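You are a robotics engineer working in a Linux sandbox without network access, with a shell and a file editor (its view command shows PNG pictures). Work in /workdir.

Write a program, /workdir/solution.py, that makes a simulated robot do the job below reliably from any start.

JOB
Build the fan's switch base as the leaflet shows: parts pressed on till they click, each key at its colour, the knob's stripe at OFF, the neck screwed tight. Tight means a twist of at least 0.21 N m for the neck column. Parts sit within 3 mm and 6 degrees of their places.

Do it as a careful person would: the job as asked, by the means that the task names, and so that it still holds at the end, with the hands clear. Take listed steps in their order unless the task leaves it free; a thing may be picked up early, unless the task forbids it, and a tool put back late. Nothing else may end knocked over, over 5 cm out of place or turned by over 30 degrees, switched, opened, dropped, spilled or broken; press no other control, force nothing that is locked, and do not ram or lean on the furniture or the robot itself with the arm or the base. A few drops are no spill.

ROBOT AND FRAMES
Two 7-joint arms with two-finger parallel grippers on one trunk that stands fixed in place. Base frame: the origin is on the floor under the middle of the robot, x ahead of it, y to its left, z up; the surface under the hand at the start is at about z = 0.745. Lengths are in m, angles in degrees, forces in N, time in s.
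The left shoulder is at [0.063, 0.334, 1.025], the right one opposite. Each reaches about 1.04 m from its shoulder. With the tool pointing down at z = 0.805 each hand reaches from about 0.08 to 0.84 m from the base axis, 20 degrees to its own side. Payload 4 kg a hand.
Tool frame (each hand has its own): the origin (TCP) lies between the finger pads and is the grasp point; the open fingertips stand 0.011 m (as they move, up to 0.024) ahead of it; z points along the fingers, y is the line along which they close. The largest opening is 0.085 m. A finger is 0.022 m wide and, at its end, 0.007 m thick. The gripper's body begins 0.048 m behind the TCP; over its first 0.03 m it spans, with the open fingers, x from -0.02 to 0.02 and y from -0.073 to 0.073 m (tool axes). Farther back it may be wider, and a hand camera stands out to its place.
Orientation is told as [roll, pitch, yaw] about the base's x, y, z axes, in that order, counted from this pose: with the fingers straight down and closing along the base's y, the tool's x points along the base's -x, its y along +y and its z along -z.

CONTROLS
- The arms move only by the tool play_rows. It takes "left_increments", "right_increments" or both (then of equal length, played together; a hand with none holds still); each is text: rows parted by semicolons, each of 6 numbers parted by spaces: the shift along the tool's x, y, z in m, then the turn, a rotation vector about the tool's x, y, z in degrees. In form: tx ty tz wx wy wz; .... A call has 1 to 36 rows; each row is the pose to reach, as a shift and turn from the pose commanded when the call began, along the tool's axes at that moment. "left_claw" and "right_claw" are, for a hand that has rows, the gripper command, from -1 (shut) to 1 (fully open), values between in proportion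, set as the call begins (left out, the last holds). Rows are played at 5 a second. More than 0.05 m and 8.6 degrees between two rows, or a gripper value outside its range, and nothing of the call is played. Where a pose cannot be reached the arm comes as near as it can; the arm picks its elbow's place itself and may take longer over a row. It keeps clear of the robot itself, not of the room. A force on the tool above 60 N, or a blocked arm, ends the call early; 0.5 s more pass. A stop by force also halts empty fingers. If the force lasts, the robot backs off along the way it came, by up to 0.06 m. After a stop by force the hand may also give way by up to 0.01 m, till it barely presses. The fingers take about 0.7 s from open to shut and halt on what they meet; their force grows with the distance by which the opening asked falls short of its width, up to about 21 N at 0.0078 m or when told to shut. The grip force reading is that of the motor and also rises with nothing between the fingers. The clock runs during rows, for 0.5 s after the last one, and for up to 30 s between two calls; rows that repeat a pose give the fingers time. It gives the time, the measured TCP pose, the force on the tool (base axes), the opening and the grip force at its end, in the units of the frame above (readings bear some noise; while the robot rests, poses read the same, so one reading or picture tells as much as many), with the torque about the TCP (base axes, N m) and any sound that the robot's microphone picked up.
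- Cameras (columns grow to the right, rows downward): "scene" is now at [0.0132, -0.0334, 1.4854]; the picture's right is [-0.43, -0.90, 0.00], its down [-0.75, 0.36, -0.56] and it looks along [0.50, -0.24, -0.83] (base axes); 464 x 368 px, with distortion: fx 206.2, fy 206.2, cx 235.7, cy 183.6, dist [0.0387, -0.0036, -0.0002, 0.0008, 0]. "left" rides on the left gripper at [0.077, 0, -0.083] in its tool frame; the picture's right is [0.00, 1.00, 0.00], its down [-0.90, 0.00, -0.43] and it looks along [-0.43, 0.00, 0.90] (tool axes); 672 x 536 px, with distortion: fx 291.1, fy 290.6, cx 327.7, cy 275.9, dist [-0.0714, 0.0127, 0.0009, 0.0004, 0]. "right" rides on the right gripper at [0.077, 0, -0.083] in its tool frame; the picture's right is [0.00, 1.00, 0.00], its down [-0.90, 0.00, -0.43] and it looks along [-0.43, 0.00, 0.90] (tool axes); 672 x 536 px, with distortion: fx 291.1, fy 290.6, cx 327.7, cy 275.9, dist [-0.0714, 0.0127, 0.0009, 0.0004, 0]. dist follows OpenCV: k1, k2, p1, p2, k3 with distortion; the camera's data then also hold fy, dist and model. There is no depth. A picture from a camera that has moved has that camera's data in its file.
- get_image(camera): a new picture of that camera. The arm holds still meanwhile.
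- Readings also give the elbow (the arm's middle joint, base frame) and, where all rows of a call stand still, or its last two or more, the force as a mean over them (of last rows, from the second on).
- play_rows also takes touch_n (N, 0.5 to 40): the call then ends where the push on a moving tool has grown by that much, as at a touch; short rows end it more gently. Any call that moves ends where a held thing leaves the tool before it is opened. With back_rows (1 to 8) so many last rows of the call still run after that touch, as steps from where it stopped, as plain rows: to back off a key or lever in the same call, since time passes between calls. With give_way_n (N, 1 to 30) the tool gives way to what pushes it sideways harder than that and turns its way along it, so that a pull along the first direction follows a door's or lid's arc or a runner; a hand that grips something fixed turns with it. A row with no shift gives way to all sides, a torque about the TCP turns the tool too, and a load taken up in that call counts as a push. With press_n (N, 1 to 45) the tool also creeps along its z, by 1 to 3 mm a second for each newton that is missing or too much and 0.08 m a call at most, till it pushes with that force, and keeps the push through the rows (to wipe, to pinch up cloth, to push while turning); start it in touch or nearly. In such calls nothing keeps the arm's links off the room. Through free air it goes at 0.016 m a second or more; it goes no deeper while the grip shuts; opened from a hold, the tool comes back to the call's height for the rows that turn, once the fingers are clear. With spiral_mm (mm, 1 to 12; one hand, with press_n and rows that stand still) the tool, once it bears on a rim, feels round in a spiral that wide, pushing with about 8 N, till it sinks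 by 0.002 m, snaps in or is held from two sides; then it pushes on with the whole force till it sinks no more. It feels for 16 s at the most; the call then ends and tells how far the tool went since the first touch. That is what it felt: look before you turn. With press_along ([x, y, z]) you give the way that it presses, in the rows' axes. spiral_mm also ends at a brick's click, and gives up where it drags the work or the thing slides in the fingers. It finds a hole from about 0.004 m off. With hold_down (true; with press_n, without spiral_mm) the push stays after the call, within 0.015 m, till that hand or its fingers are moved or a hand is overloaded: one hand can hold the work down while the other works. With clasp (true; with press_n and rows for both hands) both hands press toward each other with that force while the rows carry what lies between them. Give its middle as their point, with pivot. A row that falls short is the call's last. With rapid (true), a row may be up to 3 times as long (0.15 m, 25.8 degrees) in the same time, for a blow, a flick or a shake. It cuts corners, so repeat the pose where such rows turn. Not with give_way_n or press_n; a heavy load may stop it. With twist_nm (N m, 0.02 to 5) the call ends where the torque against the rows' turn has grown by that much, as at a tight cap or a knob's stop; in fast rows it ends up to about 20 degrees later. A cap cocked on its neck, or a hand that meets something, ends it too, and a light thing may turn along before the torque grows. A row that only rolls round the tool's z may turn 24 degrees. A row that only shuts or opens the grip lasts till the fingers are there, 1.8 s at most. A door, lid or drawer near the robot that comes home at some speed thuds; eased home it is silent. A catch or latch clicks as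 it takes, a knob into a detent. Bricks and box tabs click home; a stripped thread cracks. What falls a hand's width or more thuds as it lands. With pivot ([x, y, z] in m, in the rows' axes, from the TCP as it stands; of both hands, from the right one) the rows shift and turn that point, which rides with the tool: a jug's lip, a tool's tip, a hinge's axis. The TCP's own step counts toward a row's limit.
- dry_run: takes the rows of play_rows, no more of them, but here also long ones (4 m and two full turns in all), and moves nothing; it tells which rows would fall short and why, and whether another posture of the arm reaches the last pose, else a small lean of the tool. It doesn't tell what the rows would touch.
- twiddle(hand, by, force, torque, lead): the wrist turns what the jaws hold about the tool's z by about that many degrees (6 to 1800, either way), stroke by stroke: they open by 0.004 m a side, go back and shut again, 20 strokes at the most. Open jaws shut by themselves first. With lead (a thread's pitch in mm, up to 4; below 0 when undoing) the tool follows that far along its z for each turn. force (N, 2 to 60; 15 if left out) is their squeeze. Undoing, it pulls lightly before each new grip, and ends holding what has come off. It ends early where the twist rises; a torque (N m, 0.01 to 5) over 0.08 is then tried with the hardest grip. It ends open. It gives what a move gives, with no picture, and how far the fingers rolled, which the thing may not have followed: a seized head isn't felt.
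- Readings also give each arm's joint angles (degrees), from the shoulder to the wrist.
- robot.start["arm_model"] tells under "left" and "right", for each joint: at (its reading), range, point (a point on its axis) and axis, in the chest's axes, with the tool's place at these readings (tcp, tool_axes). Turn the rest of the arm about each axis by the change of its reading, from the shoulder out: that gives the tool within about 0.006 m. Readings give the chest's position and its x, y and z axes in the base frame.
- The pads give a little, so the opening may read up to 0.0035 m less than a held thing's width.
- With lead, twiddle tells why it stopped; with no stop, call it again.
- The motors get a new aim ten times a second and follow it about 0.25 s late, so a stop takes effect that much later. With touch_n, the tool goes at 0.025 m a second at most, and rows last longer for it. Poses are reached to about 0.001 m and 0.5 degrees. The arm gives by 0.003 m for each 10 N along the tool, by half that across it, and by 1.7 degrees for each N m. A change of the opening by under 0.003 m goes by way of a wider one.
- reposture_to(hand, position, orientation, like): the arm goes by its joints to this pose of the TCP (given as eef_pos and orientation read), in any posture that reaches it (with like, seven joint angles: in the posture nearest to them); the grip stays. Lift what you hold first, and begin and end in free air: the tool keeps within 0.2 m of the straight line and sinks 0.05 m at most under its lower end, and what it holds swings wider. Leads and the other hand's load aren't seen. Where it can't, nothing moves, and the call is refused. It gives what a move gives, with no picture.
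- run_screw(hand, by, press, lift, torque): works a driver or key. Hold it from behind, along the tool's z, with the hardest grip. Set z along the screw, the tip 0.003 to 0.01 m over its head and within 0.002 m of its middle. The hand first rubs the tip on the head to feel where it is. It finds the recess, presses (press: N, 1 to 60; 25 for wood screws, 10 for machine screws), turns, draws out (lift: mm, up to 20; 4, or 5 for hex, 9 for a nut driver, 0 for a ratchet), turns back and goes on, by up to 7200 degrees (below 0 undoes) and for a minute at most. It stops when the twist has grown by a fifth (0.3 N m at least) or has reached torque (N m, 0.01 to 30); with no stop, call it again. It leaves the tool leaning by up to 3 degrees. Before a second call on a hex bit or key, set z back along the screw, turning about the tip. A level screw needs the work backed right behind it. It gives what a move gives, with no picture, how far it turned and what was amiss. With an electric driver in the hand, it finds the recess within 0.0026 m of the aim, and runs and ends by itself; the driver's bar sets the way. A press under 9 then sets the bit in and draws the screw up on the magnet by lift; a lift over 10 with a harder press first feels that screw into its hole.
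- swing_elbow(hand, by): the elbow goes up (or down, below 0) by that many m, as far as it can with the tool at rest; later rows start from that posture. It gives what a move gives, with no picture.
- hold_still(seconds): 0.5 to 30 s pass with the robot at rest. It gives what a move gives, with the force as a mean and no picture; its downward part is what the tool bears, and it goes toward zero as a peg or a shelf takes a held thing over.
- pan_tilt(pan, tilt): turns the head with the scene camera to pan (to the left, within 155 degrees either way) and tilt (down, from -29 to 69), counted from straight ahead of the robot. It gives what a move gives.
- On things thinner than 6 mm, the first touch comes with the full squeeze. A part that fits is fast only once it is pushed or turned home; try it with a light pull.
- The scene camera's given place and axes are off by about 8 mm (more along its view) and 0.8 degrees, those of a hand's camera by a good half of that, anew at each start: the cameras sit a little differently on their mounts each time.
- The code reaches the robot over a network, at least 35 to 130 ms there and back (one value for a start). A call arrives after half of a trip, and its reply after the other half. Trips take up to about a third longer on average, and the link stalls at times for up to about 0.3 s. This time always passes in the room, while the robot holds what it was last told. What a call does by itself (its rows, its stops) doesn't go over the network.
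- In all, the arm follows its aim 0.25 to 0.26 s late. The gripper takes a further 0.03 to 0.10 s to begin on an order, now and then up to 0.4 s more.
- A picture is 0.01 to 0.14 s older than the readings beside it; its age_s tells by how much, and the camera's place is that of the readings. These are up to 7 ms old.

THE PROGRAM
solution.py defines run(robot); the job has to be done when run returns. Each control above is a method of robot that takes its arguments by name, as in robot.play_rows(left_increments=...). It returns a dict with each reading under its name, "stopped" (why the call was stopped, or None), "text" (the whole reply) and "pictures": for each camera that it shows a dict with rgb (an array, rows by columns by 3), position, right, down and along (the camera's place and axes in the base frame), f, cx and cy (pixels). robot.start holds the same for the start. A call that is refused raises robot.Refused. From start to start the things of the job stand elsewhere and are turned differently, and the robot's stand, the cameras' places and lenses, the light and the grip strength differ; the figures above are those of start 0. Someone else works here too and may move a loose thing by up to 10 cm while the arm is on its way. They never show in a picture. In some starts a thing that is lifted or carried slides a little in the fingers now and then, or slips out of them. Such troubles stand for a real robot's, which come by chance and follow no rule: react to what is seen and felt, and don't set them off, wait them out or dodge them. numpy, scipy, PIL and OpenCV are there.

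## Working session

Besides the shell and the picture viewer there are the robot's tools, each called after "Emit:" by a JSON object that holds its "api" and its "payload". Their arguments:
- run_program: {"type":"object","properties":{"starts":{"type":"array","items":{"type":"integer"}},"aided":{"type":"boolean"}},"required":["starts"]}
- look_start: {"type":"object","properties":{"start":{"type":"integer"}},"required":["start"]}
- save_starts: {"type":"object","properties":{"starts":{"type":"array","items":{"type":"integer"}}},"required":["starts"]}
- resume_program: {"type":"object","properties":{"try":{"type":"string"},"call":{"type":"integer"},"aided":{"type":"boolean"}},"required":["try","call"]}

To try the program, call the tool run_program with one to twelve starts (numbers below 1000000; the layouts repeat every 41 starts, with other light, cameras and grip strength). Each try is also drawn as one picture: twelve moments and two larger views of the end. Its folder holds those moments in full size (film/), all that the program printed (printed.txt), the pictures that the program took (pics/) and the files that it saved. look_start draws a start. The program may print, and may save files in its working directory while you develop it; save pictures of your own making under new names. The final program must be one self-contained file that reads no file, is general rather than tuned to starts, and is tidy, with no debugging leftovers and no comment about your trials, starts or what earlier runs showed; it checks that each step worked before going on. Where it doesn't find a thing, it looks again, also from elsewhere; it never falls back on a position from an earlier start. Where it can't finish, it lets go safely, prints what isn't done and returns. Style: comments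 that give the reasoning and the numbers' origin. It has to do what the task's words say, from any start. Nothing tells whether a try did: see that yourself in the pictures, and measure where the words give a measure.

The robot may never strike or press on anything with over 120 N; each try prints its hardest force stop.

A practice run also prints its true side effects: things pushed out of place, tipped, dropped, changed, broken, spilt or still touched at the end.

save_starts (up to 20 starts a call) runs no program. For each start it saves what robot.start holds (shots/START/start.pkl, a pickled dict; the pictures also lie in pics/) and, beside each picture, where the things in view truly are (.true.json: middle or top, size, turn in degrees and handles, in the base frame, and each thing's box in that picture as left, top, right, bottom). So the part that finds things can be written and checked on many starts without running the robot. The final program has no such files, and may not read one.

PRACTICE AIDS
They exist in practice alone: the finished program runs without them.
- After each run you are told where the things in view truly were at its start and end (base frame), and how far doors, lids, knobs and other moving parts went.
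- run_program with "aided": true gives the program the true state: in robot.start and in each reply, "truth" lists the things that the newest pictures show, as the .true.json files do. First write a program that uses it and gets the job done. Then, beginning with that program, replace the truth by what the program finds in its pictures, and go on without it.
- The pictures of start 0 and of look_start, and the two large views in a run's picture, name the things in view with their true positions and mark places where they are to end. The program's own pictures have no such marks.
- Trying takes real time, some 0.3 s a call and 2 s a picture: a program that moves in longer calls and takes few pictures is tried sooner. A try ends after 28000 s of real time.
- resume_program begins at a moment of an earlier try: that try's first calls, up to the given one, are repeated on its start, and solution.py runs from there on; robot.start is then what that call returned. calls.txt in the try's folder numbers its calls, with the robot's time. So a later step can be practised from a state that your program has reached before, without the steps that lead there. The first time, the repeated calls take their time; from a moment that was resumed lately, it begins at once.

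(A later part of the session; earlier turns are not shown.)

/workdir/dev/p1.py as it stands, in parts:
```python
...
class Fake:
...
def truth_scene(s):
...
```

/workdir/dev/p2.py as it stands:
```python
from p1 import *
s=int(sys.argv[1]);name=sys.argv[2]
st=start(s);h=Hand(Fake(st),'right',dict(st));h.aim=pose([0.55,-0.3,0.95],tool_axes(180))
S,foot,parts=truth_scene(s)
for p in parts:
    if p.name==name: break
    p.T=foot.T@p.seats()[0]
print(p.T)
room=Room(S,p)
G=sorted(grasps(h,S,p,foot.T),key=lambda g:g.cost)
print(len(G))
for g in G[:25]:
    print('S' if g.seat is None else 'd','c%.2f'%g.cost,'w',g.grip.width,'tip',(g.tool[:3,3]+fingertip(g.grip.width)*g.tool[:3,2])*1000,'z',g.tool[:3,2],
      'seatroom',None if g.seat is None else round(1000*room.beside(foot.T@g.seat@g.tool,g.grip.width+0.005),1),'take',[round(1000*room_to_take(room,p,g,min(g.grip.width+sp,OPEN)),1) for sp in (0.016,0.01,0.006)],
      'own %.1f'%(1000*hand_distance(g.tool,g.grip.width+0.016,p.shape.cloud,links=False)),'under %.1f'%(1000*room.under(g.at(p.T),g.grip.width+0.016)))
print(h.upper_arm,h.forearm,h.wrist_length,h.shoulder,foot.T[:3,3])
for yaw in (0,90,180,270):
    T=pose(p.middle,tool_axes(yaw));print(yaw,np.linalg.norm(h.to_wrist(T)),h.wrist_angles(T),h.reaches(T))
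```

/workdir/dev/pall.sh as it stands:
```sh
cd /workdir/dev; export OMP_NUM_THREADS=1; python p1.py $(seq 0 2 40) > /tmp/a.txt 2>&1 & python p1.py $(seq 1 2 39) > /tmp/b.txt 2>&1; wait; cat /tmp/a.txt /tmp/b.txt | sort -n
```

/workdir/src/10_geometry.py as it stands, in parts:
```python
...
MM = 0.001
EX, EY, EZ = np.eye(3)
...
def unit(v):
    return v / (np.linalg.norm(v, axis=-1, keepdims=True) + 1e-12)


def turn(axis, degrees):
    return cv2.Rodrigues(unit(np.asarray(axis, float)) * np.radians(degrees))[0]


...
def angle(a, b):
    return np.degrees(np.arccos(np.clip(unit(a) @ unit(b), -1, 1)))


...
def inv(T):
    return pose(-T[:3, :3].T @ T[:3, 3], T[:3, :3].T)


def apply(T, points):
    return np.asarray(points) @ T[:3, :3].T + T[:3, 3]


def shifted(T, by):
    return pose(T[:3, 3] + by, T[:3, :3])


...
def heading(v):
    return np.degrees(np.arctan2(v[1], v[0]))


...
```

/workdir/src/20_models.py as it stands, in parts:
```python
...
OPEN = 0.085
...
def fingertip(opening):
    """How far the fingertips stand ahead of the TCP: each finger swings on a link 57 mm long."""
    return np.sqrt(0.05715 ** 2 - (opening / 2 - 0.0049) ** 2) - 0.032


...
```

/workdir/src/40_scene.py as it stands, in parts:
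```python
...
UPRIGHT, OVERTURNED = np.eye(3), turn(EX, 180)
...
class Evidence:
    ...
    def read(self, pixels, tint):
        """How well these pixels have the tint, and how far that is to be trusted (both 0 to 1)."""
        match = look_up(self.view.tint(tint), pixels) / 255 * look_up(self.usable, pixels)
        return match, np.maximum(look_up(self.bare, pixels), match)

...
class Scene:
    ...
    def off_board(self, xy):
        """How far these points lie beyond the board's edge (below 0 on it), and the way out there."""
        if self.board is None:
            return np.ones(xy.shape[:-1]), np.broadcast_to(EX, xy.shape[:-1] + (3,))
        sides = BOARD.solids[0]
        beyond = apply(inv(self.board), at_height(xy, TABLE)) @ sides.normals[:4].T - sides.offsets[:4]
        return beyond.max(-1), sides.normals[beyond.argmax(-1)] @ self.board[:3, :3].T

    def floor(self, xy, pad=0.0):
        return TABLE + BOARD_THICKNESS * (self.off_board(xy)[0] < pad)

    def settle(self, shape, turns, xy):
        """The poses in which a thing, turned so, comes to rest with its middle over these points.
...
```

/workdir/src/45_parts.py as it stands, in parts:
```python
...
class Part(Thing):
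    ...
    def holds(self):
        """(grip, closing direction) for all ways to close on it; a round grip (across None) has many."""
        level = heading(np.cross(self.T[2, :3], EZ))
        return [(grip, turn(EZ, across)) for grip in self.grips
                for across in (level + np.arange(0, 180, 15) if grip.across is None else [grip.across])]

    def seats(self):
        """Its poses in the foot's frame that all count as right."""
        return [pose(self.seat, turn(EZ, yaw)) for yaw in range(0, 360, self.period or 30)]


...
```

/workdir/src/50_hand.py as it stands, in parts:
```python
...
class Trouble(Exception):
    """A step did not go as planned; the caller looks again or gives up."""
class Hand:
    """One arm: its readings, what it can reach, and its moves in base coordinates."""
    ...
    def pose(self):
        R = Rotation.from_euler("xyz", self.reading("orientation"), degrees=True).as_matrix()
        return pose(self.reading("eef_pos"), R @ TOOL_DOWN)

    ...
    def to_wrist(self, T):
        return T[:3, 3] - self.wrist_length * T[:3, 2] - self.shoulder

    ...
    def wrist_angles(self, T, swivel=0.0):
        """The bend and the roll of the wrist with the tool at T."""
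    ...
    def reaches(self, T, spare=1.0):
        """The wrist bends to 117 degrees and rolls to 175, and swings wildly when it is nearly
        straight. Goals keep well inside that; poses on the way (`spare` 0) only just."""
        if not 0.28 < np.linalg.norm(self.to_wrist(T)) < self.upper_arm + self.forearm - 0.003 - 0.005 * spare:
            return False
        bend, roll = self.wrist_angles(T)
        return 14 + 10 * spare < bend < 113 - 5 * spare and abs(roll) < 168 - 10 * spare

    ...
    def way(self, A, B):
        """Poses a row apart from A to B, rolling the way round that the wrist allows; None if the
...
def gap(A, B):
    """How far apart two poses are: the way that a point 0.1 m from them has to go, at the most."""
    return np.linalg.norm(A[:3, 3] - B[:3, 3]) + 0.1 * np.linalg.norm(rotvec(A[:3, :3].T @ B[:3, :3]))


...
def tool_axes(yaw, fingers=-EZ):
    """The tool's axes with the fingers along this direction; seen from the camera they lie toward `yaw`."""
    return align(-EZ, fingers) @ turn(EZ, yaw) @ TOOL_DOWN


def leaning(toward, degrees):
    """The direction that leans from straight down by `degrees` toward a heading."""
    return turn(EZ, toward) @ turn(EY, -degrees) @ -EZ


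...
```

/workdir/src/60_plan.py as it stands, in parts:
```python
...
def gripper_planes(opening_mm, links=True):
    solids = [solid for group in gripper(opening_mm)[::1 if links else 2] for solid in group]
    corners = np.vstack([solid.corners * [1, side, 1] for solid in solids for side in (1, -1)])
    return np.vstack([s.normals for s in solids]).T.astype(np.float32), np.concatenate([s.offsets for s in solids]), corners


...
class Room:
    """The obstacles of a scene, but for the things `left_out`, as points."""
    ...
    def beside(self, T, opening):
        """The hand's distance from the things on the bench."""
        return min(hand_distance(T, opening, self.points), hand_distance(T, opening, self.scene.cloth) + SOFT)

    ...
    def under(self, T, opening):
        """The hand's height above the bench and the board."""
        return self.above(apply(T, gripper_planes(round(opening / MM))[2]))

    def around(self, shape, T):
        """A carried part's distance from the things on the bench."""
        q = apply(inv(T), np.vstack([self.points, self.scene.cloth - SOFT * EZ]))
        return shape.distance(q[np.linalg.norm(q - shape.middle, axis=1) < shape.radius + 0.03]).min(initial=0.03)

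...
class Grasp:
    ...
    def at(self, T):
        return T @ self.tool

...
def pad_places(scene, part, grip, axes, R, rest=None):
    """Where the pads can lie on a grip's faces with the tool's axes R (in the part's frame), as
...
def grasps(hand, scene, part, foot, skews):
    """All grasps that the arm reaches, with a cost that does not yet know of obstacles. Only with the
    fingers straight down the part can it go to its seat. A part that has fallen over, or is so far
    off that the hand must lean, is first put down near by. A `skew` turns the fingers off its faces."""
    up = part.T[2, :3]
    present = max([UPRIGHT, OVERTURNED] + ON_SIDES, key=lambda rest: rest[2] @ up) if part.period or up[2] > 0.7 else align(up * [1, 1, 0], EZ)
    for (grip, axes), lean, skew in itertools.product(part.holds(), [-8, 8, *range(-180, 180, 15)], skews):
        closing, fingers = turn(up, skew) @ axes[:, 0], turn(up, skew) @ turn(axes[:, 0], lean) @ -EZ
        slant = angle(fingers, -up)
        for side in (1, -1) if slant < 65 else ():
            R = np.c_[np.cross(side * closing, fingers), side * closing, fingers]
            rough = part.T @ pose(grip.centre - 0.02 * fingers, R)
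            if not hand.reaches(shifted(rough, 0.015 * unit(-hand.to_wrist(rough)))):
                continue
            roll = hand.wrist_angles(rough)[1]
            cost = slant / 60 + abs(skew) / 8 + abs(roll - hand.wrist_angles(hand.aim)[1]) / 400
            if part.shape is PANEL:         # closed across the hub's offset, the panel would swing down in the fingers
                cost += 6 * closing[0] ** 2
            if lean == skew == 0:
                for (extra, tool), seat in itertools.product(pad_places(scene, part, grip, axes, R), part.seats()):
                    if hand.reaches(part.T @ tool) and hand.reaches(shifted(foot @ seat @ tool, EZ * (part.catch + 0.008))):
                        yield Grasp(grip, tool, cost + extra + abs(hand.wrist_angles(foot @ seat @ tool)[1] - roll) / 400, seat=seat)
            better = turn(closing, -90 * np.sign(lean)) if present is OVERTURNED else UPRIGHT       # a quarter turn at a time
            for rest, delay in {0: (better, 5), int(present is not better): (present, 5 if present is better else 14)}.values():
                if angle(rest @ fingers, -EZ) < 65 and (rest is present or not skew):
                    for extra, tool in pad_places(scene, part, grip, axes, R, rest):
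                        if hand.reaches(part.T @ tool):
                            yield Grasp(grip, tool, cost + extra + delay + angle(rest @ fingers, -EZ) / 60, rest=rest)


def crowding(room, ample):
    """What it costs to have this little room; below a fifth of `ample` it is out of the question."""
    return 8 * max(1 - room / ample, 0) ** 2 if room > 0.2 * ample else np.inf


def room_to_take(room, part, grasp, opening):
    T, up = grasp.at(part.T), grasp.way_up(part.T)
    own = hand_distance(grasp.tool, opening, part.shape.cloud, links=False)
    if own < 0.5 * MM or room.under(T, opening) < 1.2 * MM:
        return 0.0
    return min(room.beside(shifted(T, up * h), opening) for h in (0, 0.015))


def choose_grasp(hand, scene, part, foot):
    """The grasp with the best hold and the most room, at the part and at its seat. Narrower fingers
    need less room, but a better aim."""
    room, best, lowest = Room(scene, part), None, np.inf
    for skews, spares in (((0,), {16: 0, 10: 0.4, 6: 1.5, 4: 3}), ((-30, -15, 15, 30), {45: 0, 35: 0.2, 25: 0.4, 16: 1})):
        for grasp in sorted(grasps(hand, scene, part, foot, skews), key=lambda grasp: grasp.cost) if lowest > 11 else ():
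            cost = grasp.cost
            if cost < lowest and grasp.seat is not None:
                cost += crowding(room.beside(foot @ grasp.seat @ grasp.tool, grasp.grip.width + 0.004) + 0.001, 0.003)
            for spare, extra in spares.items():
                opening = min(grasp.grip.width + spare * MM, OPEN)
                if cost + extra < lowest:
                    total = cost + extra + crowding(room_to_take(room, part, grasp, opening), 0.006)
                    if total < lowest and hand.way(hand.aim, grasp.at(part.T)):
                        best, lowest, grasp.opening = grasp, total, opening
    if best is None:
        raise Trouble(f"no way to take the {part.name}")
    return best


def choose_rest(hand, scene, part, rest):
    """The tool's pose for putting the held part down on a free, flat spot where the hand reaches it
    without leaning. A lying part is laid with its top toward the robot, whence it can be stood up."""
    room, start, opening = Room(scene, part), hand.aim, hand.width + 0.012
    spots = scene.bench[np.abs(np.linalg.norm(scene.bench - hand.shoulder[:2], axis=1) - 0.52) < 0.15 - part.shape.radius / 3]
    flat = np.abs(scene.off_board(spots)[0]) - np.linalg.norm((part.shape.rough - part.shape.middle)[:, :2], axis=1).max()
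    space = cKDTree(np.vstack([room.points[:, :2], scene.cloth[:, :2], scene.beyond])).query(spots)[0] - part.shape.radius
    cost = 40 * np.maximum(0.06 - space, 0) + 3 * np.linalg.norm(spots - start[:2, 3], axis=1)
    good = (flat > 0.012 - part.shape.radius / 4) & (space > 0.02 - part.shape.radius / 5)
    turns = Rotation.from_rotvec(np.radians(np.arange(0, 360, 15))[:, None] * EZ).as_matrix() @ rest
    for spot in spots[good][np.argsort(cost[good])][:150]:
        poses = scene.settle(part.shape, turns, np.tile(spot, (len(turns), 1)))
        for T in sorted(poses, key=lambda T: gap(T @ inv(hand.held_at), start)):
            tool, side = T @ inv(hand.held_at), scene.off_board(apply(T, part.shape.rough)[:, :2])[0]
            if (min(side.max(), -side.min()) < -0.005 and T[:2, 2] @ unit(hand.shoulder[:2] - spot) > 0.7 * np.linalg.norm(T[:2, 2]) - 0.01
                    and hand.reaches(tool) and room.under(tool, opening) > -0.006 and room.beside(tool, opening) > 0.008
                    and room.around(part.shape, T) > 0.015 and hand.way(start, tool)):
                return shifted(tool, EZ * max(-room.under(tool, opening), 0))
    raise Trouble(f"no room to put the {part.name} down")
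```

```bash
cd /workdir/dev; sed -i 's/grasps(h,S,p,foot.T)/grasps(h,S,p,foot.T,(0,))/; s/G\[:25\]/G[:int(sys.argv[3])]/' p2.py; sed -i '/^print(h.upper_arm/,$d' p2.py; export OMP_NUM_THREADS=1; python p2.py 13 "white key" 14; python p2.py 0 knob 5;  python p2.py 33 capacitor 10
```

```text
[[ 0.52  0.86  0.    0.42]
 [-0.86  0.52  0.   -0.36]
 [ 0.    0.    1.    0.74]
 [ 0.    0.    0.    1.  ]]
59
S c6.13 w 0.023 tip [ 0.   -0.42  3.53] z [ 0.   -0.14 -0.99] seatroom None take [np.float64(30.0), np.float64(30.0), np.float64(30.0)] own 8.2 under 3.5
S c6.17 w 0.028 tip [-0.42  0.    3.53] z [-0.14  0.   -0.99] seatroom None take [np.float64(30.0), np.float64(30.0), np.float64(30.0)] own 8.2 under 3.9
S c6.44 w 0.023 tip [ 0.   -0.42  3.53] z [ 0.   -0.14 -0.99] seatroom None take [np.float64(30.0), np.float64(30.0), np.float64(30.0)] own 8.2 under 3.5
S c6.45 w 0.028 tip [-0.42  0.    3.53] z [-0.14  0.   -0.99] seatroom None take [np.float64(30.0), np.float64(30.0), np.float64(30.0)] own 8.2 under 3.9
S c6.80 w 0.023 tip [ 0.   -0.52  4.57] z [ 0.   -0.26 -0.97] seatroom None take [np.float64(30.0), np.float64(30.0), np.float64(30.0)] own 8.2 under 3.2
S c7.02 w 0.023 tip [ 0.   -0.14  5.51] z [ 0.   -0.14 -0.99] seatroom None take [np.float64(30.0), np.float64(30.0), np.float64(30.0)] own 8.2 under 5.5
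S c7.08 w 0.028 tip [-0.14  0.    5.51] z [-0.14  0.   -0.99] seatroom None take [np.float64(30.0), np.float64(30.0), np.float64(30.0)] own 8.2 under 5.8
S c7.10 w 0.028 tip [-1.48  0.    4.83] z [-0.26  0.   -0.97] seatroom None take [np.float64(30.0), np.float64(30.0), np.float64(30.0)] own 8.2 under 3.8
S c7.32 w 0.023 tip [ 0.   -0.14  5.51] z [ 0.   -0.14 -0.99] seatroom None take [np.float64(30.0), np.float64(30.0), np.float64(30.0)] own 8.2 under 5.5
S c7.36 w 0.028 tip [-0.14  0.    5.51] z [-0.14  0.   -0.99] seatroom None take [np.float64(30.0), np.float64(30.0), np.float64(30.0)] own 8.2 under 5.8
S c7.41 w 0.028 tip [-1.48  0.    4.83] z [-0.26  0.   -0.97] seatroom None take [np.float64(30.0), np.float64(30.0), np.float64(30.0)] own 8.2 under 3.8
S c7.87 w 0.023 tip [0.  0.  6.5] z [ 0.   -0.26 -0.97] seatroom None take [np.float64(30.0), np.float64(30.0), np.float64(30.0)] own 8.2 under 5.1
S c8.01 w 0.028 tip [-0.97  0.    6.76] z [-0.26  0.   -0.97] seatroom None take [np.float64(30.0), np.float64(30.0), np.float64(30.0)] own 8.2 under 5.7
S c8.11 w 0.028 tip [-0.85  0.    7.63] z [-0.14  0.   -0.99] seatroom None take [np.float64(30.0), np.float64(30.0), np.float64(30.0)] own 8.2 under 8.0
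[[-0.1   0.91 -0.41  0.47]
 [-0.99 -0.1  -0.   -0.23]
 [-0.04  0.4   0.91  0.75]
 [ 0.    0.    0.    1.  ]]
115
S c6.34 w 0.032 tip [ 0.66 -6.3   7.04] z [ 0.05 -0.5  -0.87] seatroom None take [np.float64(30.0), np.float64(30.0), np.float64(30.0)] own 8.1 under 11.4
S c6.39 w 0.032 tip [-0.99 -6.25  7.04] z [-0.08 -0.49 -0.87] seatroom None take [np.float64(27.2), np.float64(27.2), np.float64(27.2)] own 8.1 under 4.8
S c6.39 w 0.032 tip [ 2.27 -5.91  7.04] z [ 0.18 -0.47 -0.87] seatroom None take [np.float64(30.0), np.float64(30.0), np.float64(30.0)] own 8.1 under 4.8
S c6.48 w 0.032 tip [-2.57 -5.78  7.04] z [-0.2  -0.46 -0.87] seatroom None take [np.float64(20.6), np.float64(20.6), np.float64(20.6)] own 8.1 under 4.8
S c6.49 w 0.032 tip [ 3.72 -5.12  7.04] z [ 0.29 -0.4  -0.87] seatroom None take [np.float64(28.9), np.float64(30.0), np.float64(30.0)] own 8.1 under 4.8
[[ 0.02 -1.    0.    0.72]
 [ 1.    0.02  0.   -0.3 ]
 [ 0.    0.    1.    0.75]
 [ 0.    0.    0.    1.  ]]
119
d c1.51 w 0.036000000000000004 tip [0.  0.  8.5] z [ 0.  0. -1.] seatroom -4.3 take [np.float64(11.0), np.float64(11.0), np.float64(11.0)] own 8.0 under 11.0
d c1.69 w 0.013000000000000001 tip [-2.   0.   8.5] z [ 0.  0. -1.] seatroom 0.4 take [np.float64(-4.7), np.float64(-2.1), np.float64(-0.5)] own 8.0 under 9.3
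d c1.69 w 0.013000000000000001 tip [-2.   0.   8.5] z [ 0.  0. -1.] seatroom 0.4 take [np.float64(-4.7), np.float64(-2.1), np.float64(-0.5)] own 8.0 under 9.3
d c2.13 w 0.013000000000000001 tip [-2.   0.   8.5] z [ 0.  0. -1.] seatroom 0.4 take [np.float64(-4.7), np.float64(-2.1), np.float64(-0.5)] own 8.0 under 9.3
d c2.14 w 0.013000000000000001 tip [-2.   0.   8.5] z [ 0.  0. -1.] seatroom 0.4 take [np.float64(-4.7), np.float64(-2.1), np.float64(-0.5)] own 8.0 under 9.3
d c2.70 w 0.036000000000000004 tip [ 0.   0.  11.5] z [ 0.  0. -1.] seatroom -2.6 take [np.float64(12.7), np.float64(12.7), np.float64(12.7)] own 8.0 under 14.0
d c2.96 w 0.013000000000000001 tip [ 0.   0.  11.5] z [ 0.  0. -1.] seatroom 1.7 take [np.float64(-3.5), np.float64(-0.9), np.float64(0.8)] own 8.0 under 12.3
d c2.96 w 0.013000000000000001 tip [ 0.   0.  11.5] z [ 0.  0. -1.] seatroom 1.7 take [np.float64(-3.5), np.float64(-0.9), np.float64(0.8)] own 8.0 under 12.3
d c3.29 w 0.036000000000000004 tip [ 0.   0.  13.5] z [ 0.  0. -1.] seatroom -0.6 take [np.float64(12.7), np.float64(12.7), np.float64(12.7)] own 8.0 under 16.0
d c3.40 w 0.013000000000000001 tip [ 0.   0.  11.5] z [ 0.  0. -1.] seatroom 1.7 take [np.float64(-3.5), np.float64(-0.9), np.float64(0.8)] own 8.0 under 12.3
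```

```bash
cd /workdir; python - <<'E'
p='src/50_hand.py';s=open(p).read()
s=s.replace("return 14 + 10 * spare < bend","return 10 + 6 * spare < bend")
open(p,'w').write(s)
p='src/60_plan.py';s=open(p).read()
s=s.replace("axis=1) - 0.52) < 0.15 - part.shape.radius / 3]","axis=1) - 0.53) < 0.14 - part.shape.radius / 3]")
s=s.replace("""                        if hand.reaches(part.T @ tool):
                            yield""","""                        hand_low = (apply(tool, gripper_planes(round(grip.width / MM))[2]) @ rest[2]).min()
                        if hand.reaches(part.T @ tool) and hand_low > (part.shape.corners @ rest[2]).min() - 5 * MM:
                            yield""")
open(p,'w').write(s)
E
cd dev; export OMP_NUM_THREADS=1; python p2.py 26 lens 10;sed -i 's/foot.T,(0,))/foot.T,(0,-15,15,-30,30))/' p2.py; python p2.py 9 timer 10;  python p2.py 30 timer 10
```

```text
[[ 0.17  0.   -0.98  0.43]
 [-0.98  0.   -0.17 -0.27]
 [ 0.    1.    0.    0.75]
 [ 0.    0.    0.    1.  ]]
24
S c14.03 w 0.016 tip [ 0.  -3.   5.5] z [ 0. -1. -0.] seatroom None take [np.float64(30.0), np.float64(30.0), np.float64(30.0)] own 8.0 under 6.0
S c14.56 w 0.016 tip [ 0.   -2.9   6.28] z [ 0.   -0.97  0.26] seatroom None take [np.float64(11.8), np.float64(11.8), np.float64(11.8)] own 8.0 under 3.2
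S c15.10 w 0.016 tip [ 0.  -1.   5.5] z [ 0. -1. -0.] seatroom None take [np.float64(30.0), np.float64(30.0), np.float64(30.0)] own 8.0 under 8.0
S c15.31 w 0.016 tip [ 0.   -0.6  10.46] z [ 0.   -0.87  0.5 ] seatroom None take [np.float64(-11.2), np.float64(-11.2), np.float64(-11.2)] own 8.0 under 2.8
S c15.84 w 0.016 tip [ 0.   -0.97  5.76] z [ 0.   -0.97  0.26] seatroom None take [np.float64(13.4), np.float64(13.4), np.float64(13.4)] own 8.0 under 5.2
S c15.95 w 0.016 tip [ 0.    2.12 11.86] z [ 0.   -0.71  0.71] seatroom None take [np.float64(-11.7), np.float64(-11.7), np.float64(-11.7)] own 8.0 under 3.1
S c16.34 w 0.016 tip [ 0.   -0.37  6.87] z [ 0.   -0.87  0.5 ] seatroom None take [np.float64(-11.2), np.float64(-11.2), np.float64(-11.2)] own 8.0 under 3.0
S c16.99 w 0.016 tip [0.  0.  5.5] z [ 0.26 -0.97 -0.  ] seatroom None take [np.float64(30.0), np.float64(30.0), np.float64(30.0)] own 8.0 under 3.0
S c17.01 w 0.016 tip [0.  0.  5.5] z [-0.26 -0.97 -0.  ] seatroom None take [np.float64(30.0), np.float64(30.0), np.float64(30.0)] own 8.0 under 3.0
S c17.17 w 0.016 tip [0.   2.12 9.04] z [ 0.   -0.71  0.71] seatroom None take [np.float64(-11.7), np.float64(-11.7), np.float64(-11.7)] own 8.0 under 3.1
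[[-0.36 -0.93  0.    0.98]
 [ 0.93 -0.36  0.   -0.01]
 [ 0.    0.    1.    0.74]
 [ 0.    0.    0.    1.  ]]
8
S c9.55 w 0.048 tip [ -3.15 -11.75  11.56] z [-0.22 -0.84 -0.5 ] seatroom None take [np.float64(-4.4), np.float64(-3.8), 0.0] own 3.6 under 3.8
S c9.56 w 0.048 tip [  3.15 -11.75  11.56] z [ 0.22 -0.84 -0.5 ] seatroom None take [np.float64(-22.4), np.float64(-22.4), 0.0] own 3.6 under 3.8
S c9.81 w 0.048 tip [-2.57 -9.59 11.7 ] z [-0.22 -0.84 -0.5 ] seatroom None take [np.float64(-4.4), np.float64(-3.8), 0.0] own 3.6 under 3.9
S c9.83 w 0.048 tip [ 2.57 -9.59 11.7 ] z [ 0.22 -0.84 -0.5 ] seatroom None take [np.float64(-22.4), np.float64(-22.4), 0.0] own 3.6 under 3.9
S c10.13 w 0.048 tip [-1.99 -7.43 11.83] z [-0.22 -0.84 -0.5 ] seatroom None take [np.float64(-4.4), np.float64(-3.8), 0.0] own 3.6 under 4.1
S c10.14 w 0.048 tip [ 1.99 -7.43 11.83] z [ 0.22 -0.84 -0.5 ] seatroom None take [np.float64(-22.4), np.float64(-22.4), 0.0] own 3.6 under 4.1
S c10.83 w 0.048 tip [-1.06 -3.96 11.6 ] z [-0.22 -0.84 -0.5 ] seatroom None take [np.float64(-4.4), np.float64(-3.8), 0.0] own 3.6 under 3.8
S c10.85 w 0.048 tip [ 1.06 -3.96 11.6 ] z [ 0.22 -0.84 -0.5 ] seatroom None take [np.float64(-22.4), np.float64(-22.4), 0.0] own 3.6 under 3.8
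[[ 0.1  -0.99  0.    0.96]
 [ 0.99  0.1   0.    0.  ]
 [ 0.    0.    1.    0.74]
 [ 0.    0.    0.    1.  ]]
0
```

```bash
cd /workdir; python - <<'E'
p='src/50_hand.py';s=open(p).read()
s=s.replace("return 10 + 6 * spare < bend","return 5 + 4 * spare < bend")
open(p,'w').write(s)
p='src/60_plan.py';s=open(p).read()
s=s.replace("[-8, 8, *range(-180, 180, 15)]","[-52, -8, 8, 52, *range(-180, 180, 15)]")
s=s.replace("((-30, -15, 15, 30), {","((-30, -22, -15, -8, 8, 15, 22, 30), {")
s=s.replace("""            roll = hand.wrist_angles(rough)[1]
            cost = slant / 60 + abs(skew) / 8 +""","""            bend, roll = hand.wrist_angles(rough)
            cost = slant / 60 + abs(skew) / 8 + max(20 - bend, 0) / 5 +""")
a=s.index("def choose_rest")
s=s[:a]+'''def choose_rest(hand, scene, part, rest):
    """The tool's pose for putting the held part down on a free, flat spot where the hand reaches it
    without leaning. A lying part is laid so that the hand can come at it aslant from its top end."""
    room, start, opening = Room(scene, part), hand.aim, hand.width + 0.012
    spots = scene.bench[np.abs(np.linalg.norm(scene.bench - hand.shoulder[:2], axis=1) - 0.53) < 0.14 - part.shape.radius / 3]
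    flat = np.abs(scene.off_board(spots)[0]) - np.linalg.norm((part.shape.rough - part.shape.middle)[:, :2], axis=1).max()
    space = cKDTree(np.vstack([room.points[:, :2], scene.cloth[:, :2], scene.beyond])).query(spots)[0] - part.shape.radius
    cost = 40 * np.maximum(0.06 - space, 0) + 3 * np.linalg.norm(spots - start[:2, 3], axis=1)
    good = (flat > 0.012 - part.shape.radius / 4) & (space > 0.02 - part.shape.radius / 5)
    turns = Rotation.from_rotvec(np.radians(np.arange(0, 360, 15))[:, None] * EZ).as_matrix() @ rest

    def can_be_stood_up(T):
        toward = heading(-T[:3, 2])
        tools = [pose(apply(T, part.shape.middle) - 0.012 * leaning(toward, lean), tool_axes(toward + roll, leaning(toward, lean)))
                 for lean, roll in ((30, 0), (60, 180))]
        return all(hand.reaches(tool) and room.beside(tool, OPEN) > 0.008 and room.under(tool, OPEN) > -0.006 for tool in tools)

    for spot in spots[good][np.argsort(cost[good])][:200]:
        poses = scene.settle(part.shape, turns, np.tile(spot, (len(turns), 1)))
        for T in sorted(poses, key=lambda T: gap(T @ inv(hand.held_at), start)):
            tool, side = T @ inv(hand.held_at), scene.off_board(apply(T, part.shape.rough)[:, :2])[0]
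            if (min(side.max(), -side.min()) < -0.005 and hand.reaches(tool, 2) and (rest is UPRIGHT or can_be_stood_up(T))
                    and room.under(tool, opening) > -0.006 and room.beside(tool, opening) > 0.008
                    and room.around(part.shape, T) > 0.015 and hand.way(start, tool)):
                return shifted(tool, EZ * max(-room.under(tool, opening), 0))
    raise Trouble(f"no room to put the {part.name} down")
'''
open(p,'w').write(s)
E
bash dev/pall.sh
```

```text
0 8s 474 4
1 7s 468 3 timer:S45/r20/o16/c7.2 neck:S60/r30/o16/c6.6
2 7s 424 3
3 9s 374 3
4 7s 405 3
5 no foot
6 8s 543 4 weight:S45/r30/o16/c7.4
7 10s 504 5 timer:S45/r10/o16/c7.6 neck:L90/r12/o16/c14.4 neck:S60/r30/o16/c6.7
8 8s 462 4 lens:S60/r6/o16/c8.6
9 8s 537 5 timer:S60/r5/o25/c11.5 knob:d0/r5/o16/c0.9
10 no foot
11 9s 506 5 neck:L90/r8/o16/c14.8 neck:S60/r30/o16/c6.6 red key:S45/r17/o10/c11.4 white key:S8/r27/o10/c8.5
12 7s 435 4 capacitor:S45/r18/o16/c7.7 timer:d0/r15/o16/c3.8
13 7s 384 2 capacitor:d0/r4/o6/c1.6
14 no foot
15 7s 400 2 neck:S60/r16/o16/c6.7
16 7s 443 3 weight:S30/r5/o16/c7.6 capacitor:L75/r4/o10/c16.2 capacitor:S30/r30/o16/c10.3 red key:d0/r30/o16/c3.6
17 7s 394 2 timer:S45/r30/o16/c7.4 blue key:d0/r4/o10/c0.5
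18 no foot
19 9s 480 5
20 7s 468 4 capacitor:d0/r30/o16/c3.3 switch block:S60/r20/o10/c10.7 panel:S30/r30/o16/c8.7
21 no foot
22 8s 440 1 capacitor:S45/r10/o45/c10.1 timer:d0/r4/o10/c3.6 blue key:d0/r30/o16/c3.4
23 9s 442 3 capacitor:S45/r5/o16/c8.9 yellow key:d0/r30/o16/c4.0
24 8s 426 3
25 10s 472 4 switch block:S52/r30/o10/c10.5 neck:L105/r30/o16/c14.6 neck:S60/r30/o16/c6.7
26 16s 473 6 lens:L90/r30/o16/c14.4 lens:L90/r30/o10/c14.4 lens:L90/r30/o10/c14.4 lens:L90/r30/o10/c14.4 lens LOOP!
27 9s 520 5 weight:S60/r17/o15/c7.3
28 no foot
29 7s 411 2 capacitor:d0/r6/o10/c3.0
30 9s 438 3 capacitor:S45/r8/o10/c12.3 timer FAIL(no way to take the timer)
31 8s 430 3 red key:S60/r30/o16/c10.5
32 8s 450 5 yellow key:d0/r30/o16/c4.0
33 7s 385 1 knob:d0/r5/o16/c0.5
34 9s 415 4
35 9s 458 3 knob:d0/r3/o10/c1.2
36 8s 480 4 switch block:S52/r13/o10/c10.5 neck:S60/r14/o16/c6.6
37 7s 442 2
38 7s 445 1 yellow key:d0/r30/o16/c4.1
39 7s 380 1
40 no foot
```

```bash
cd /workdir/dev; export OMP_NUM_THREADS=1; cat > p3.py <<'E'
from p1 import *
s=26
st=start(s);h=Hand(Fake(st),'right',dict(st));h.aim=pose([0.55,-0.3,0.95],tool_axes(180))
S,foot,parts=truth_scene(s);p=parts[-1];p.T[:2,3]=[0.6,-0.55]
grip,axes=p.holds()[0];print(p.T,axes[:,0])
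for lean in (-60,-45,-30,30,45,60):
    f=turn(axes[:,0],lean)@-EZ;R=np.c_[np.cross(axes[:,0],f),axes[:,0],f]
    print(lean,angle(f,-p.T[2,:3]),[(round(c,1),(t[:3,3]+fingertip(0.016)*f)*1000) for c,t in pad_places(S,p,grip,axes,R,UPRIGHT)])
for g in sorted(grasps(h,S,p,foot.T,(0,)),key=lambda g:g.cost)[:6]: print(g.cost,g.rest is UPRIGHT,g.tool[:3,2],room_to_take(Room(S,p),p,g,0.032))
E
python p3.py;  sed -i 's/foot.T,(0,-15,15,-30,30))/foot.T,(0,-15,15,-30,30,8,-8,22,-22))/' p2.py; python p2.py 30 timer 10
```

```text
[[ 0.17  0.   -0.98  0.6 ]
 [-0.98  0.   -0.17 -0.55]
 [ 0.    1.    0.    0.75]
 [ 0.    0.    0.    1.  ]] [1. 0. 0.]
-60 30.000000000168498 []
-45 45.0000000000696 []
-30 60.00000000000617 []
30 119.99999999981381 []
45 134.9999999997504 [(np.float64(2.4), array([ 0.  , 10.61,  6.21]))]
60 149.9999999996515 [(np.float64(1.4), array([0.  , 8.33, 9.93]))]
[[ 0.1  -0.99  0.    0.96]
 [ 0.99  0.1   0.    0.  ]
 [ 0.    0.    1.    0.74]
 [ 0.    0.    0.    1.  ]]
21
S c8.70 w 0.048 tip [  1.69 -12.04  11.56] z [ 0.12 -0.86 -0.5 ] seatroom None take [np.float64(-1.0), np.float64(-0.4), 0.0] own 5.5 under 3.8
S c9.10 w 0.048 tip [ 1.38 -9.83 11.7 ] z [ 0.12 -0.86 -0.5 ] seatroom None take [np.float64(-1.0), np.float64(-0.4), 0.0] own 5.5 under 3.9
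S c9.25 w 0.048 tip [ 1.07 -7.62 11.83] z [ 0.12 -0.86 -0.5 ] seatroom None take [np.float64(-1.0), np.float64(-0.4), 0.0] own 5.5 under 4.1
S c9.43 w 0.048 tip [ 2.38 -8.9  10.92] z [ 0.2  -0.76 -0.62] seatroom None take [np.float64(-8.9), np.float64(-8.3), 0.0] own 3.6 under 4.4
S c9.54 w 0.048 tip [ 0.59 -4.17 11.02] z [ 0.11 -0.78 -0.62] seatroom None take [np.float64(-0.8), np.float64(-0.2), 0.0] own 5.5 under 4.5
S c9.85 w 0.048 tip [ 1.66 -6.18 10.57] z [ 0.2  -0.76 -0.62] seatroom None take [np.float64(-8.9), np.float64(-8.3), 0.0] own 3.6 under 4.1
S c10.00 w 0.048 tip [ 0.76 -5.41 11.96] z [ 0.12 -0.86 -0.5 ] seatroom None take [np.float64(-1.0), np.float64(-0.4), 0.0] own 5.5 under 4.2
S c10.52 w 0.048 tip [ 1.09 -4.07 11.02] z [ 0.2  -0.76 -0.62] seatroom None take [np.float64(-8.9), np.float64(-8.3), 0.0] own 3.6 under 4.5
S c10.79 w 0.048 tip [  3.15 -11.75  11.56] z [ 0.22 -0.84 -0.5 ] seatroom None take [np.float64(-9.7), np.float64(-9.1), 0.0] own 3.6 under 3.8
S c10.82 w 0.048 tip [ 0.36 -1.36 10.67] z [ 0.2  -0.76 -0.62] seatroom None take [np.float64(-8.9), np.float64(-8.3), 0.0] own 3.6 under 4.2
```

```bash
cd /workdir; python - <<'E'
p='src/60_plan.py';s=open(p).read()
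a=s.index("def choose_grasp");b=s.index("def choose_rest")
s=s[:a]+'''def choose_grasp(hand, scene, part, foot):
    """The grasp with the best hold and the most room, at the part and at its seat. Narrower fingers
    need less room, but a better aim. Skewed grasps are weighed only if the square ones are poor, and
    one that may brush a neighbour (the hand's model is a little too big) only if there is no other."""
    room, best, lowest = Room(scene, part), None, np.inf
    square = (0,), {16: 0, 10: 0.4, 6: 1.5, 4: 3}
    skewed = (-30, -22, -15, -8, 8, 15, 22, 30), {45: 0, 35: 0.2, 25: 0.4, 16: 1}
    for (skews, spares), slack, poor in ((square, 0, 0), (skewed, 0, 11), (square, 0.004, 99), (skewed, 0.004, 99)):
        for grasp in sorted(grasps(hand, scene, part, foot, skews), key=lambda grasp: grasp.cost) if lowest > poor else ():
            cost = grasp.cost
            if cost < lowest and grasp.seat is not None:
                cost += crowding(room.beside(foot @ grasp.seat @ grasp.tool, grasp.grip.width + 0.004) + 0.001, 0.003)
            for spare, extra in spares.items():
                opening = min(grasp.grip.width + spare * MM, OPEN)
                if cost + extra < lowest:
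                    total = cost + extra + crowding(room_to_take(room, part, grasp, opening) + slack, 0.006)
                    if total < lowest and hand.way(hand.aim, grasp.at(part.T)):
                        best, lowest, grasp.opening = grasp, total, opening
    if best is None:
        raise Trouble(f"no way to take the {part.name}")
    return best


'''+s[b:]
s=s.replace("""room.under(T, opening) < 1.2 * MM:
        return 0.0""","""room.under(T, opening) < 1.2 * MM:
        return -1.0""")
open(p,'w').write(s)
E
cd dev; export OMP_NUM_THREADS=1; sed -i 's/p.T\[:2,3\]=\[0.6,-0.55\]/p.T[:2,3]=[0.6,-0.75]/' p3.py; python p3.py; python p1.py 26 30
```

```text
[[ 0.17  0.   -0.98  0.6 ]
 [-0.98  0.   -0.17 -0.75]
 [ 0.    1.    0.    0.75]
 [ 0.    0.    0.    1.  ]] [1. 0. 0.]
-60 30.000000000168498 [(np.float64(4.9), array([ 0.  , -0.63,  8.6 ]))]
-45 45.0000000000696 [(np.float64(5.8), array([0.  , 2.12, 4.79]))]
-30 60.00000000000617 [(np.float64(4.5), array([0.  , 3.6 , 5.73]))]
30 119.99999999981381 [(np.float64(1.1), array([0.  , 7.56, 6.4 ])), (np.float64(1.8), array([0.  , 4.83, 7.13])), (np.float64(3.1), array([0.  , 3.83, 8.87]))]
45 134.9999999997504 [(np.float64(1.3), array([0.  , 7.78, 9.04])), (np.float64(1.9), array([0.  , 5.66, 9.74])), (np.float64(3.3), array([0.  , 2.83, 9.74]))]
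60 149.9999999996515 [(np.float64(1.2), array([ 0.  ,  6.6 , 10.93])), (np.float64(2.0), array([ 0.  ,  4.37, 11.06])), (np.float64(3.7), array([ 0.  ,  2.13, 11.2 ]))]
11.036936472403955 True [ 0.   -0.5  -0.87] -1.0
11.34603112993954 True [ 0.   -0.5  -0.87] 0.03
11.646351006935019 True [ 0.   -0.87 -0.5 ] 0.03
12.223621266505809 True [ 0.   -0.79 -0.62] 0.03
12.463949470932922 True [ 0.   -0.71 -0.71] 0.03
12.666496286256779 True [ 0.   -0.71 -0.71] 0.03
26 13s 473 6 lens:L90/r30/o16/c14.4 lens:L90/r30/o10/c14.4 lens:L90/r30/o10/c14.4 lens:L90/r30/o10/c14.4 lens LOOP!
30 8s 539 4 capacitor:S45/r8/o10/c12.3 timer:S60/r-1/o16/c8.5
```

```bash
cd /workdir/dev; export OMP_NUM_THREADS=1; cat > p3.py <<'E'
from p1 import *
s=26
st=start(s);h=Hand(Fake(st),'right',dict(st));h.aim=pose([0.55,-0.3,0.95],tool_axes(180))
S,foot,parts=truth_scene(s);p=parts[-1]
for q in parts[:-1]: q.T=foot.T@q.seats()[0]
g=choose_grasp(h,S,p,foot.T);h.aim=g.at(p.T);h.load=p;h.held_at=inv(g.tool);h.readings['right_width']=0.016
Q=choose_rest(h,S,p,g.rest)@h.held_at;print(Q);p.T=S.settle(p.shape,Q[None,:3,:3],apply(Q,p.shape.middle)[None,:2])[0];print(p.T)
grip,axes=p.holds()[0];print(axes[:,0])
for lean in (-60,-45,-30,30,45,60):
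    f=turn(axes[:,0],lean)@-EZ;R=np.c_[np.cross(axes[:,0],f),axes[:,0],f]
    print(lean,angle(f,-p.T[2,:3]),[(round(c,1),(t[:3,3]+fingertip(0.016)*f)*1000) for c,t in pad_places(S,p,grip,axes,R,UPRIGHT)])
for g in sorted(grasps(h,S,p,foot.T,(0,)),key=lambda g:g.cost)[:6]: print(g.cost,g.rest is UPRIGHT,g.tool[:3,2],room_to_take(Room(S,p),p,g,0.032))
E
python p3.py
```

```text
[[-0.5   0.   -0.87  0.46]
 [-0.87 -0.    0.5  -0.26]
 [ 0.    1.    0.    0.76]
 [ 0.    0.    0.    1.  ]]
[[-0.5   0.   -0.87  0.46]
 [-0.87 -0.    0.5  -0.26]
 [ 0.    1.    0.    0.75]
 [ 0.    0.    0.    1.  ]]
[1. 0. 0.]
-60 30.000000000168484 [(np.float64(4.9), array([ 0.  , -0.63,  8.6 ]))]
-45 45.00000000006959 [(np.float64(5.8), array([0.  , 2.12, 4.79]))]
-30 60.00000000000617 [(np.float64(4.5), array([0.  , 3.6 , 5.73]))]
30 119.99999999981381 [(np.float64(1.1), array([0.  , 7.56, 6.4 ])), (np.float64(1.8), array([0.  , 4.83, 7.13])), (np.float64(3.1), array([0.  , 3.83, 8.87]))]
45 134.9999999997504 [(np.float64(1.3), array([0.  , 7.78, 9.04])), (np.float64(1.9), array([0.  , 5.66, 9.74])), (np.float64(3.3), array([0.  , 2.83, 9.74]))]
60 149.9999999996515 [(np.float64(1.2), array([ 0.  ,  6.6 , 10.93])), (np.float64(2.0), array([ 0.  ,  4.37, 11.06])), (np.float64(3.7), array([ 0.  ,  2.13, 11.2 ]))]
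14.298584184078866 False [ 0. -1. -0.] -1.0
14.541423455591957 False [ 0. -1. -0.] -1.0
14.704964978634044 False [ 0.   -0.97  0.26] -1.0
14.837822121491186 False [ 0.   -0.97  0.26] -1.0
15.02503502139347 False [ 0.   -0.97  0.26] -1.0
15.157892164250612 False [ 0.   -0.97  0.26] -1.0
```

```bash
cd /workdir; python - <<'E'
p='src/50_hand.py';s=open(p).read()
s=s.replace("if not 0.28 < np.linalg.norm(self.to_wrist(T))","if not 0.26 + 0.02 * spare < np.linalg.norm(self.to_wrist(T))")
open(p,'w').write(s)
p='src/60_plan.py';s=open(p).read()
s=s.replace("hand.reaches(shifted(rough, 0.015 * unit(-hand.to_wrist(rough))))","hand.reaches(shifted(rough, 0.01 * unit(-hand.to_wrist(rough))), 0)")
s=s.replace("""    cost = 40 * np.maximum(0.06 - space, 0) + 3 *""","""    edge = np.where(scene.off_board(spots)[0] > 0, 0.04, 0.015) - flat       # beside the board the fingers need room from it
    cost = 40 * np.maximum(0.06 - space, 0) + 40 * np.maximum(edge, 0) + 3 *""")
s=s.replace("return all(hand.reaches(tool) and room.beside(tool, OPEN)","return all(hand.reaches(tool, 2) and room.beside(tool, OPEN)")
s=s.replace("""            if (min(side.max(), -side.min()) < -0.005 and hand.reaches(tool, 2) and (rest is UPRIGHT or can_be_stood_up(T))
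                    and room.under(tool, opening) > -0.006 and room.beside(tool, opening) > 0.008
                    and room.around(part.shape, T) > 0.015 and hand.way(start, tool)):
                return shifted(tool, EZ * max(-room.under(tool, opening), 0))""","""            beneath = max(scene.floor(spot) - apply(tool, gripper_planes(round(opening / MM))[2])[:, 2].min(), 0)
            tool = shifted(tool, EZ * beneath)
            if (min(side.max(), -side.min()) < -0.005 and hand.reaches(tool, 2) and (rest is UPRIGHT or can_be_stood_up(T))
                    and room.under(tool, opening) > -0.1 * MM and room.beside(tool, opening) > 0.008
                    and room.around(part.shape, T) > 0.015 and hand.way(start, tool)):
                return tool""")
open(p,'w').write(s)
E
bash dev/pall.sh
```

```text
0 7s 426 3 knob FAIL(the arm has no way to there)
1 8s 529 3 timer:S45/r20/o16/c7.2 neck:S60/r30/o16/c6.7
2 7s 428 3
3 9s 386 3
4 6s 408 3
5 no foot
6 8s 553 4 weight:S45/r30/o16/c7.4
7 9s 518 5 timer:S45/r10/o16/c7.6 neck:L90/r12/o16/c14.4 neck:S60/r30/o16/c6.7
8 8s 461 4 lens:S60/r6/o16/c8.6
9 8s 519 5 timer:S60/r5/o25/c11.5 knob:d0/r5/o16/c0.9
10 no foot
11 11s 494 5 neck:L90/r8/o16/c14.8 neck:S60/r30/o16/c6.6 red key:S45/r17/o10/c11.4 white key:S8/r27/o10/c8.5
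12 8s 441 4 capacitor:S45/r18/o16/c7.7 timer:d0/r15/o16/c3.8
13 8s 388 2 capacitor:d0/r4/o6/c1.6
14 no foot
15 7s 400 2 neck:S60/r16/o16/c6.7
16 8s 447 3 weight:S30/r5/o16/c7.6 capacitor:L75/r4/o10/c16.2 capacitor:S30/r30/o16/c10.2 red key:d0/r30/o16/c3.6
17 6s 394 2 timer:S45/r30/o16/c7.4 blue key:d0/r4/o10/c0.5
18 no foot
19 8s 480 5
20 9s 472 4 capacitor:d0/r30/o16/c3.3 switch block:S60/r20/o10/c10.7 panel:S30/r30/o16/c8.7
21 no foot
22 6s 442 1 capacitor:S45/r10/o45/c10.1 timer:d0/r4/o10/c3.6 blue key:d0/r30/o16/c3.4
23 8s 442 3 capacitor:S45/r5/o16/c8.9 yellow key:d0/r30/o16/c4.0
24 7s 427 3
25 8s 467 3 switch block:S52/r30/o10/c10.5 neck:L105/r30/o16/c14.6 neck:S60/r30/o16/c6.7 white key FAIL(the arm has no way to there)
26 10s 438 4 lens:L90/r30/o16/c14.4 lens:S30/r30/o16/c11.0
27 8s 522 5 weight:S60/r17/o15/c7.3
28 no foot
29 7s 411 2 capacitor:d0/r6/o10/c3.0
30 8s 539 4 capacitor:S45/r8/o10/c12.3 timer:S60/r-1/o16/c8.5
31 7s 424 3 red key:S60/r30/o16/c10.3
32 8s 451 5 yellow key:d0/r30/o16/c4.0
33 8s 390 1 knob:d0/r5/o16/c0.5
34 8s 415 4
35 9s 451 3 knob:d0/r3/o10/c1.2
36 8s 480 4 switch block:S52/r13/o10/c10.5 neck:S60/r14/o16/c6.6
37 7s 429 2
38 7s 445 1 yellow key:d0/r30/o16/c4.1
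39 6s 382 1
40 no foot
```

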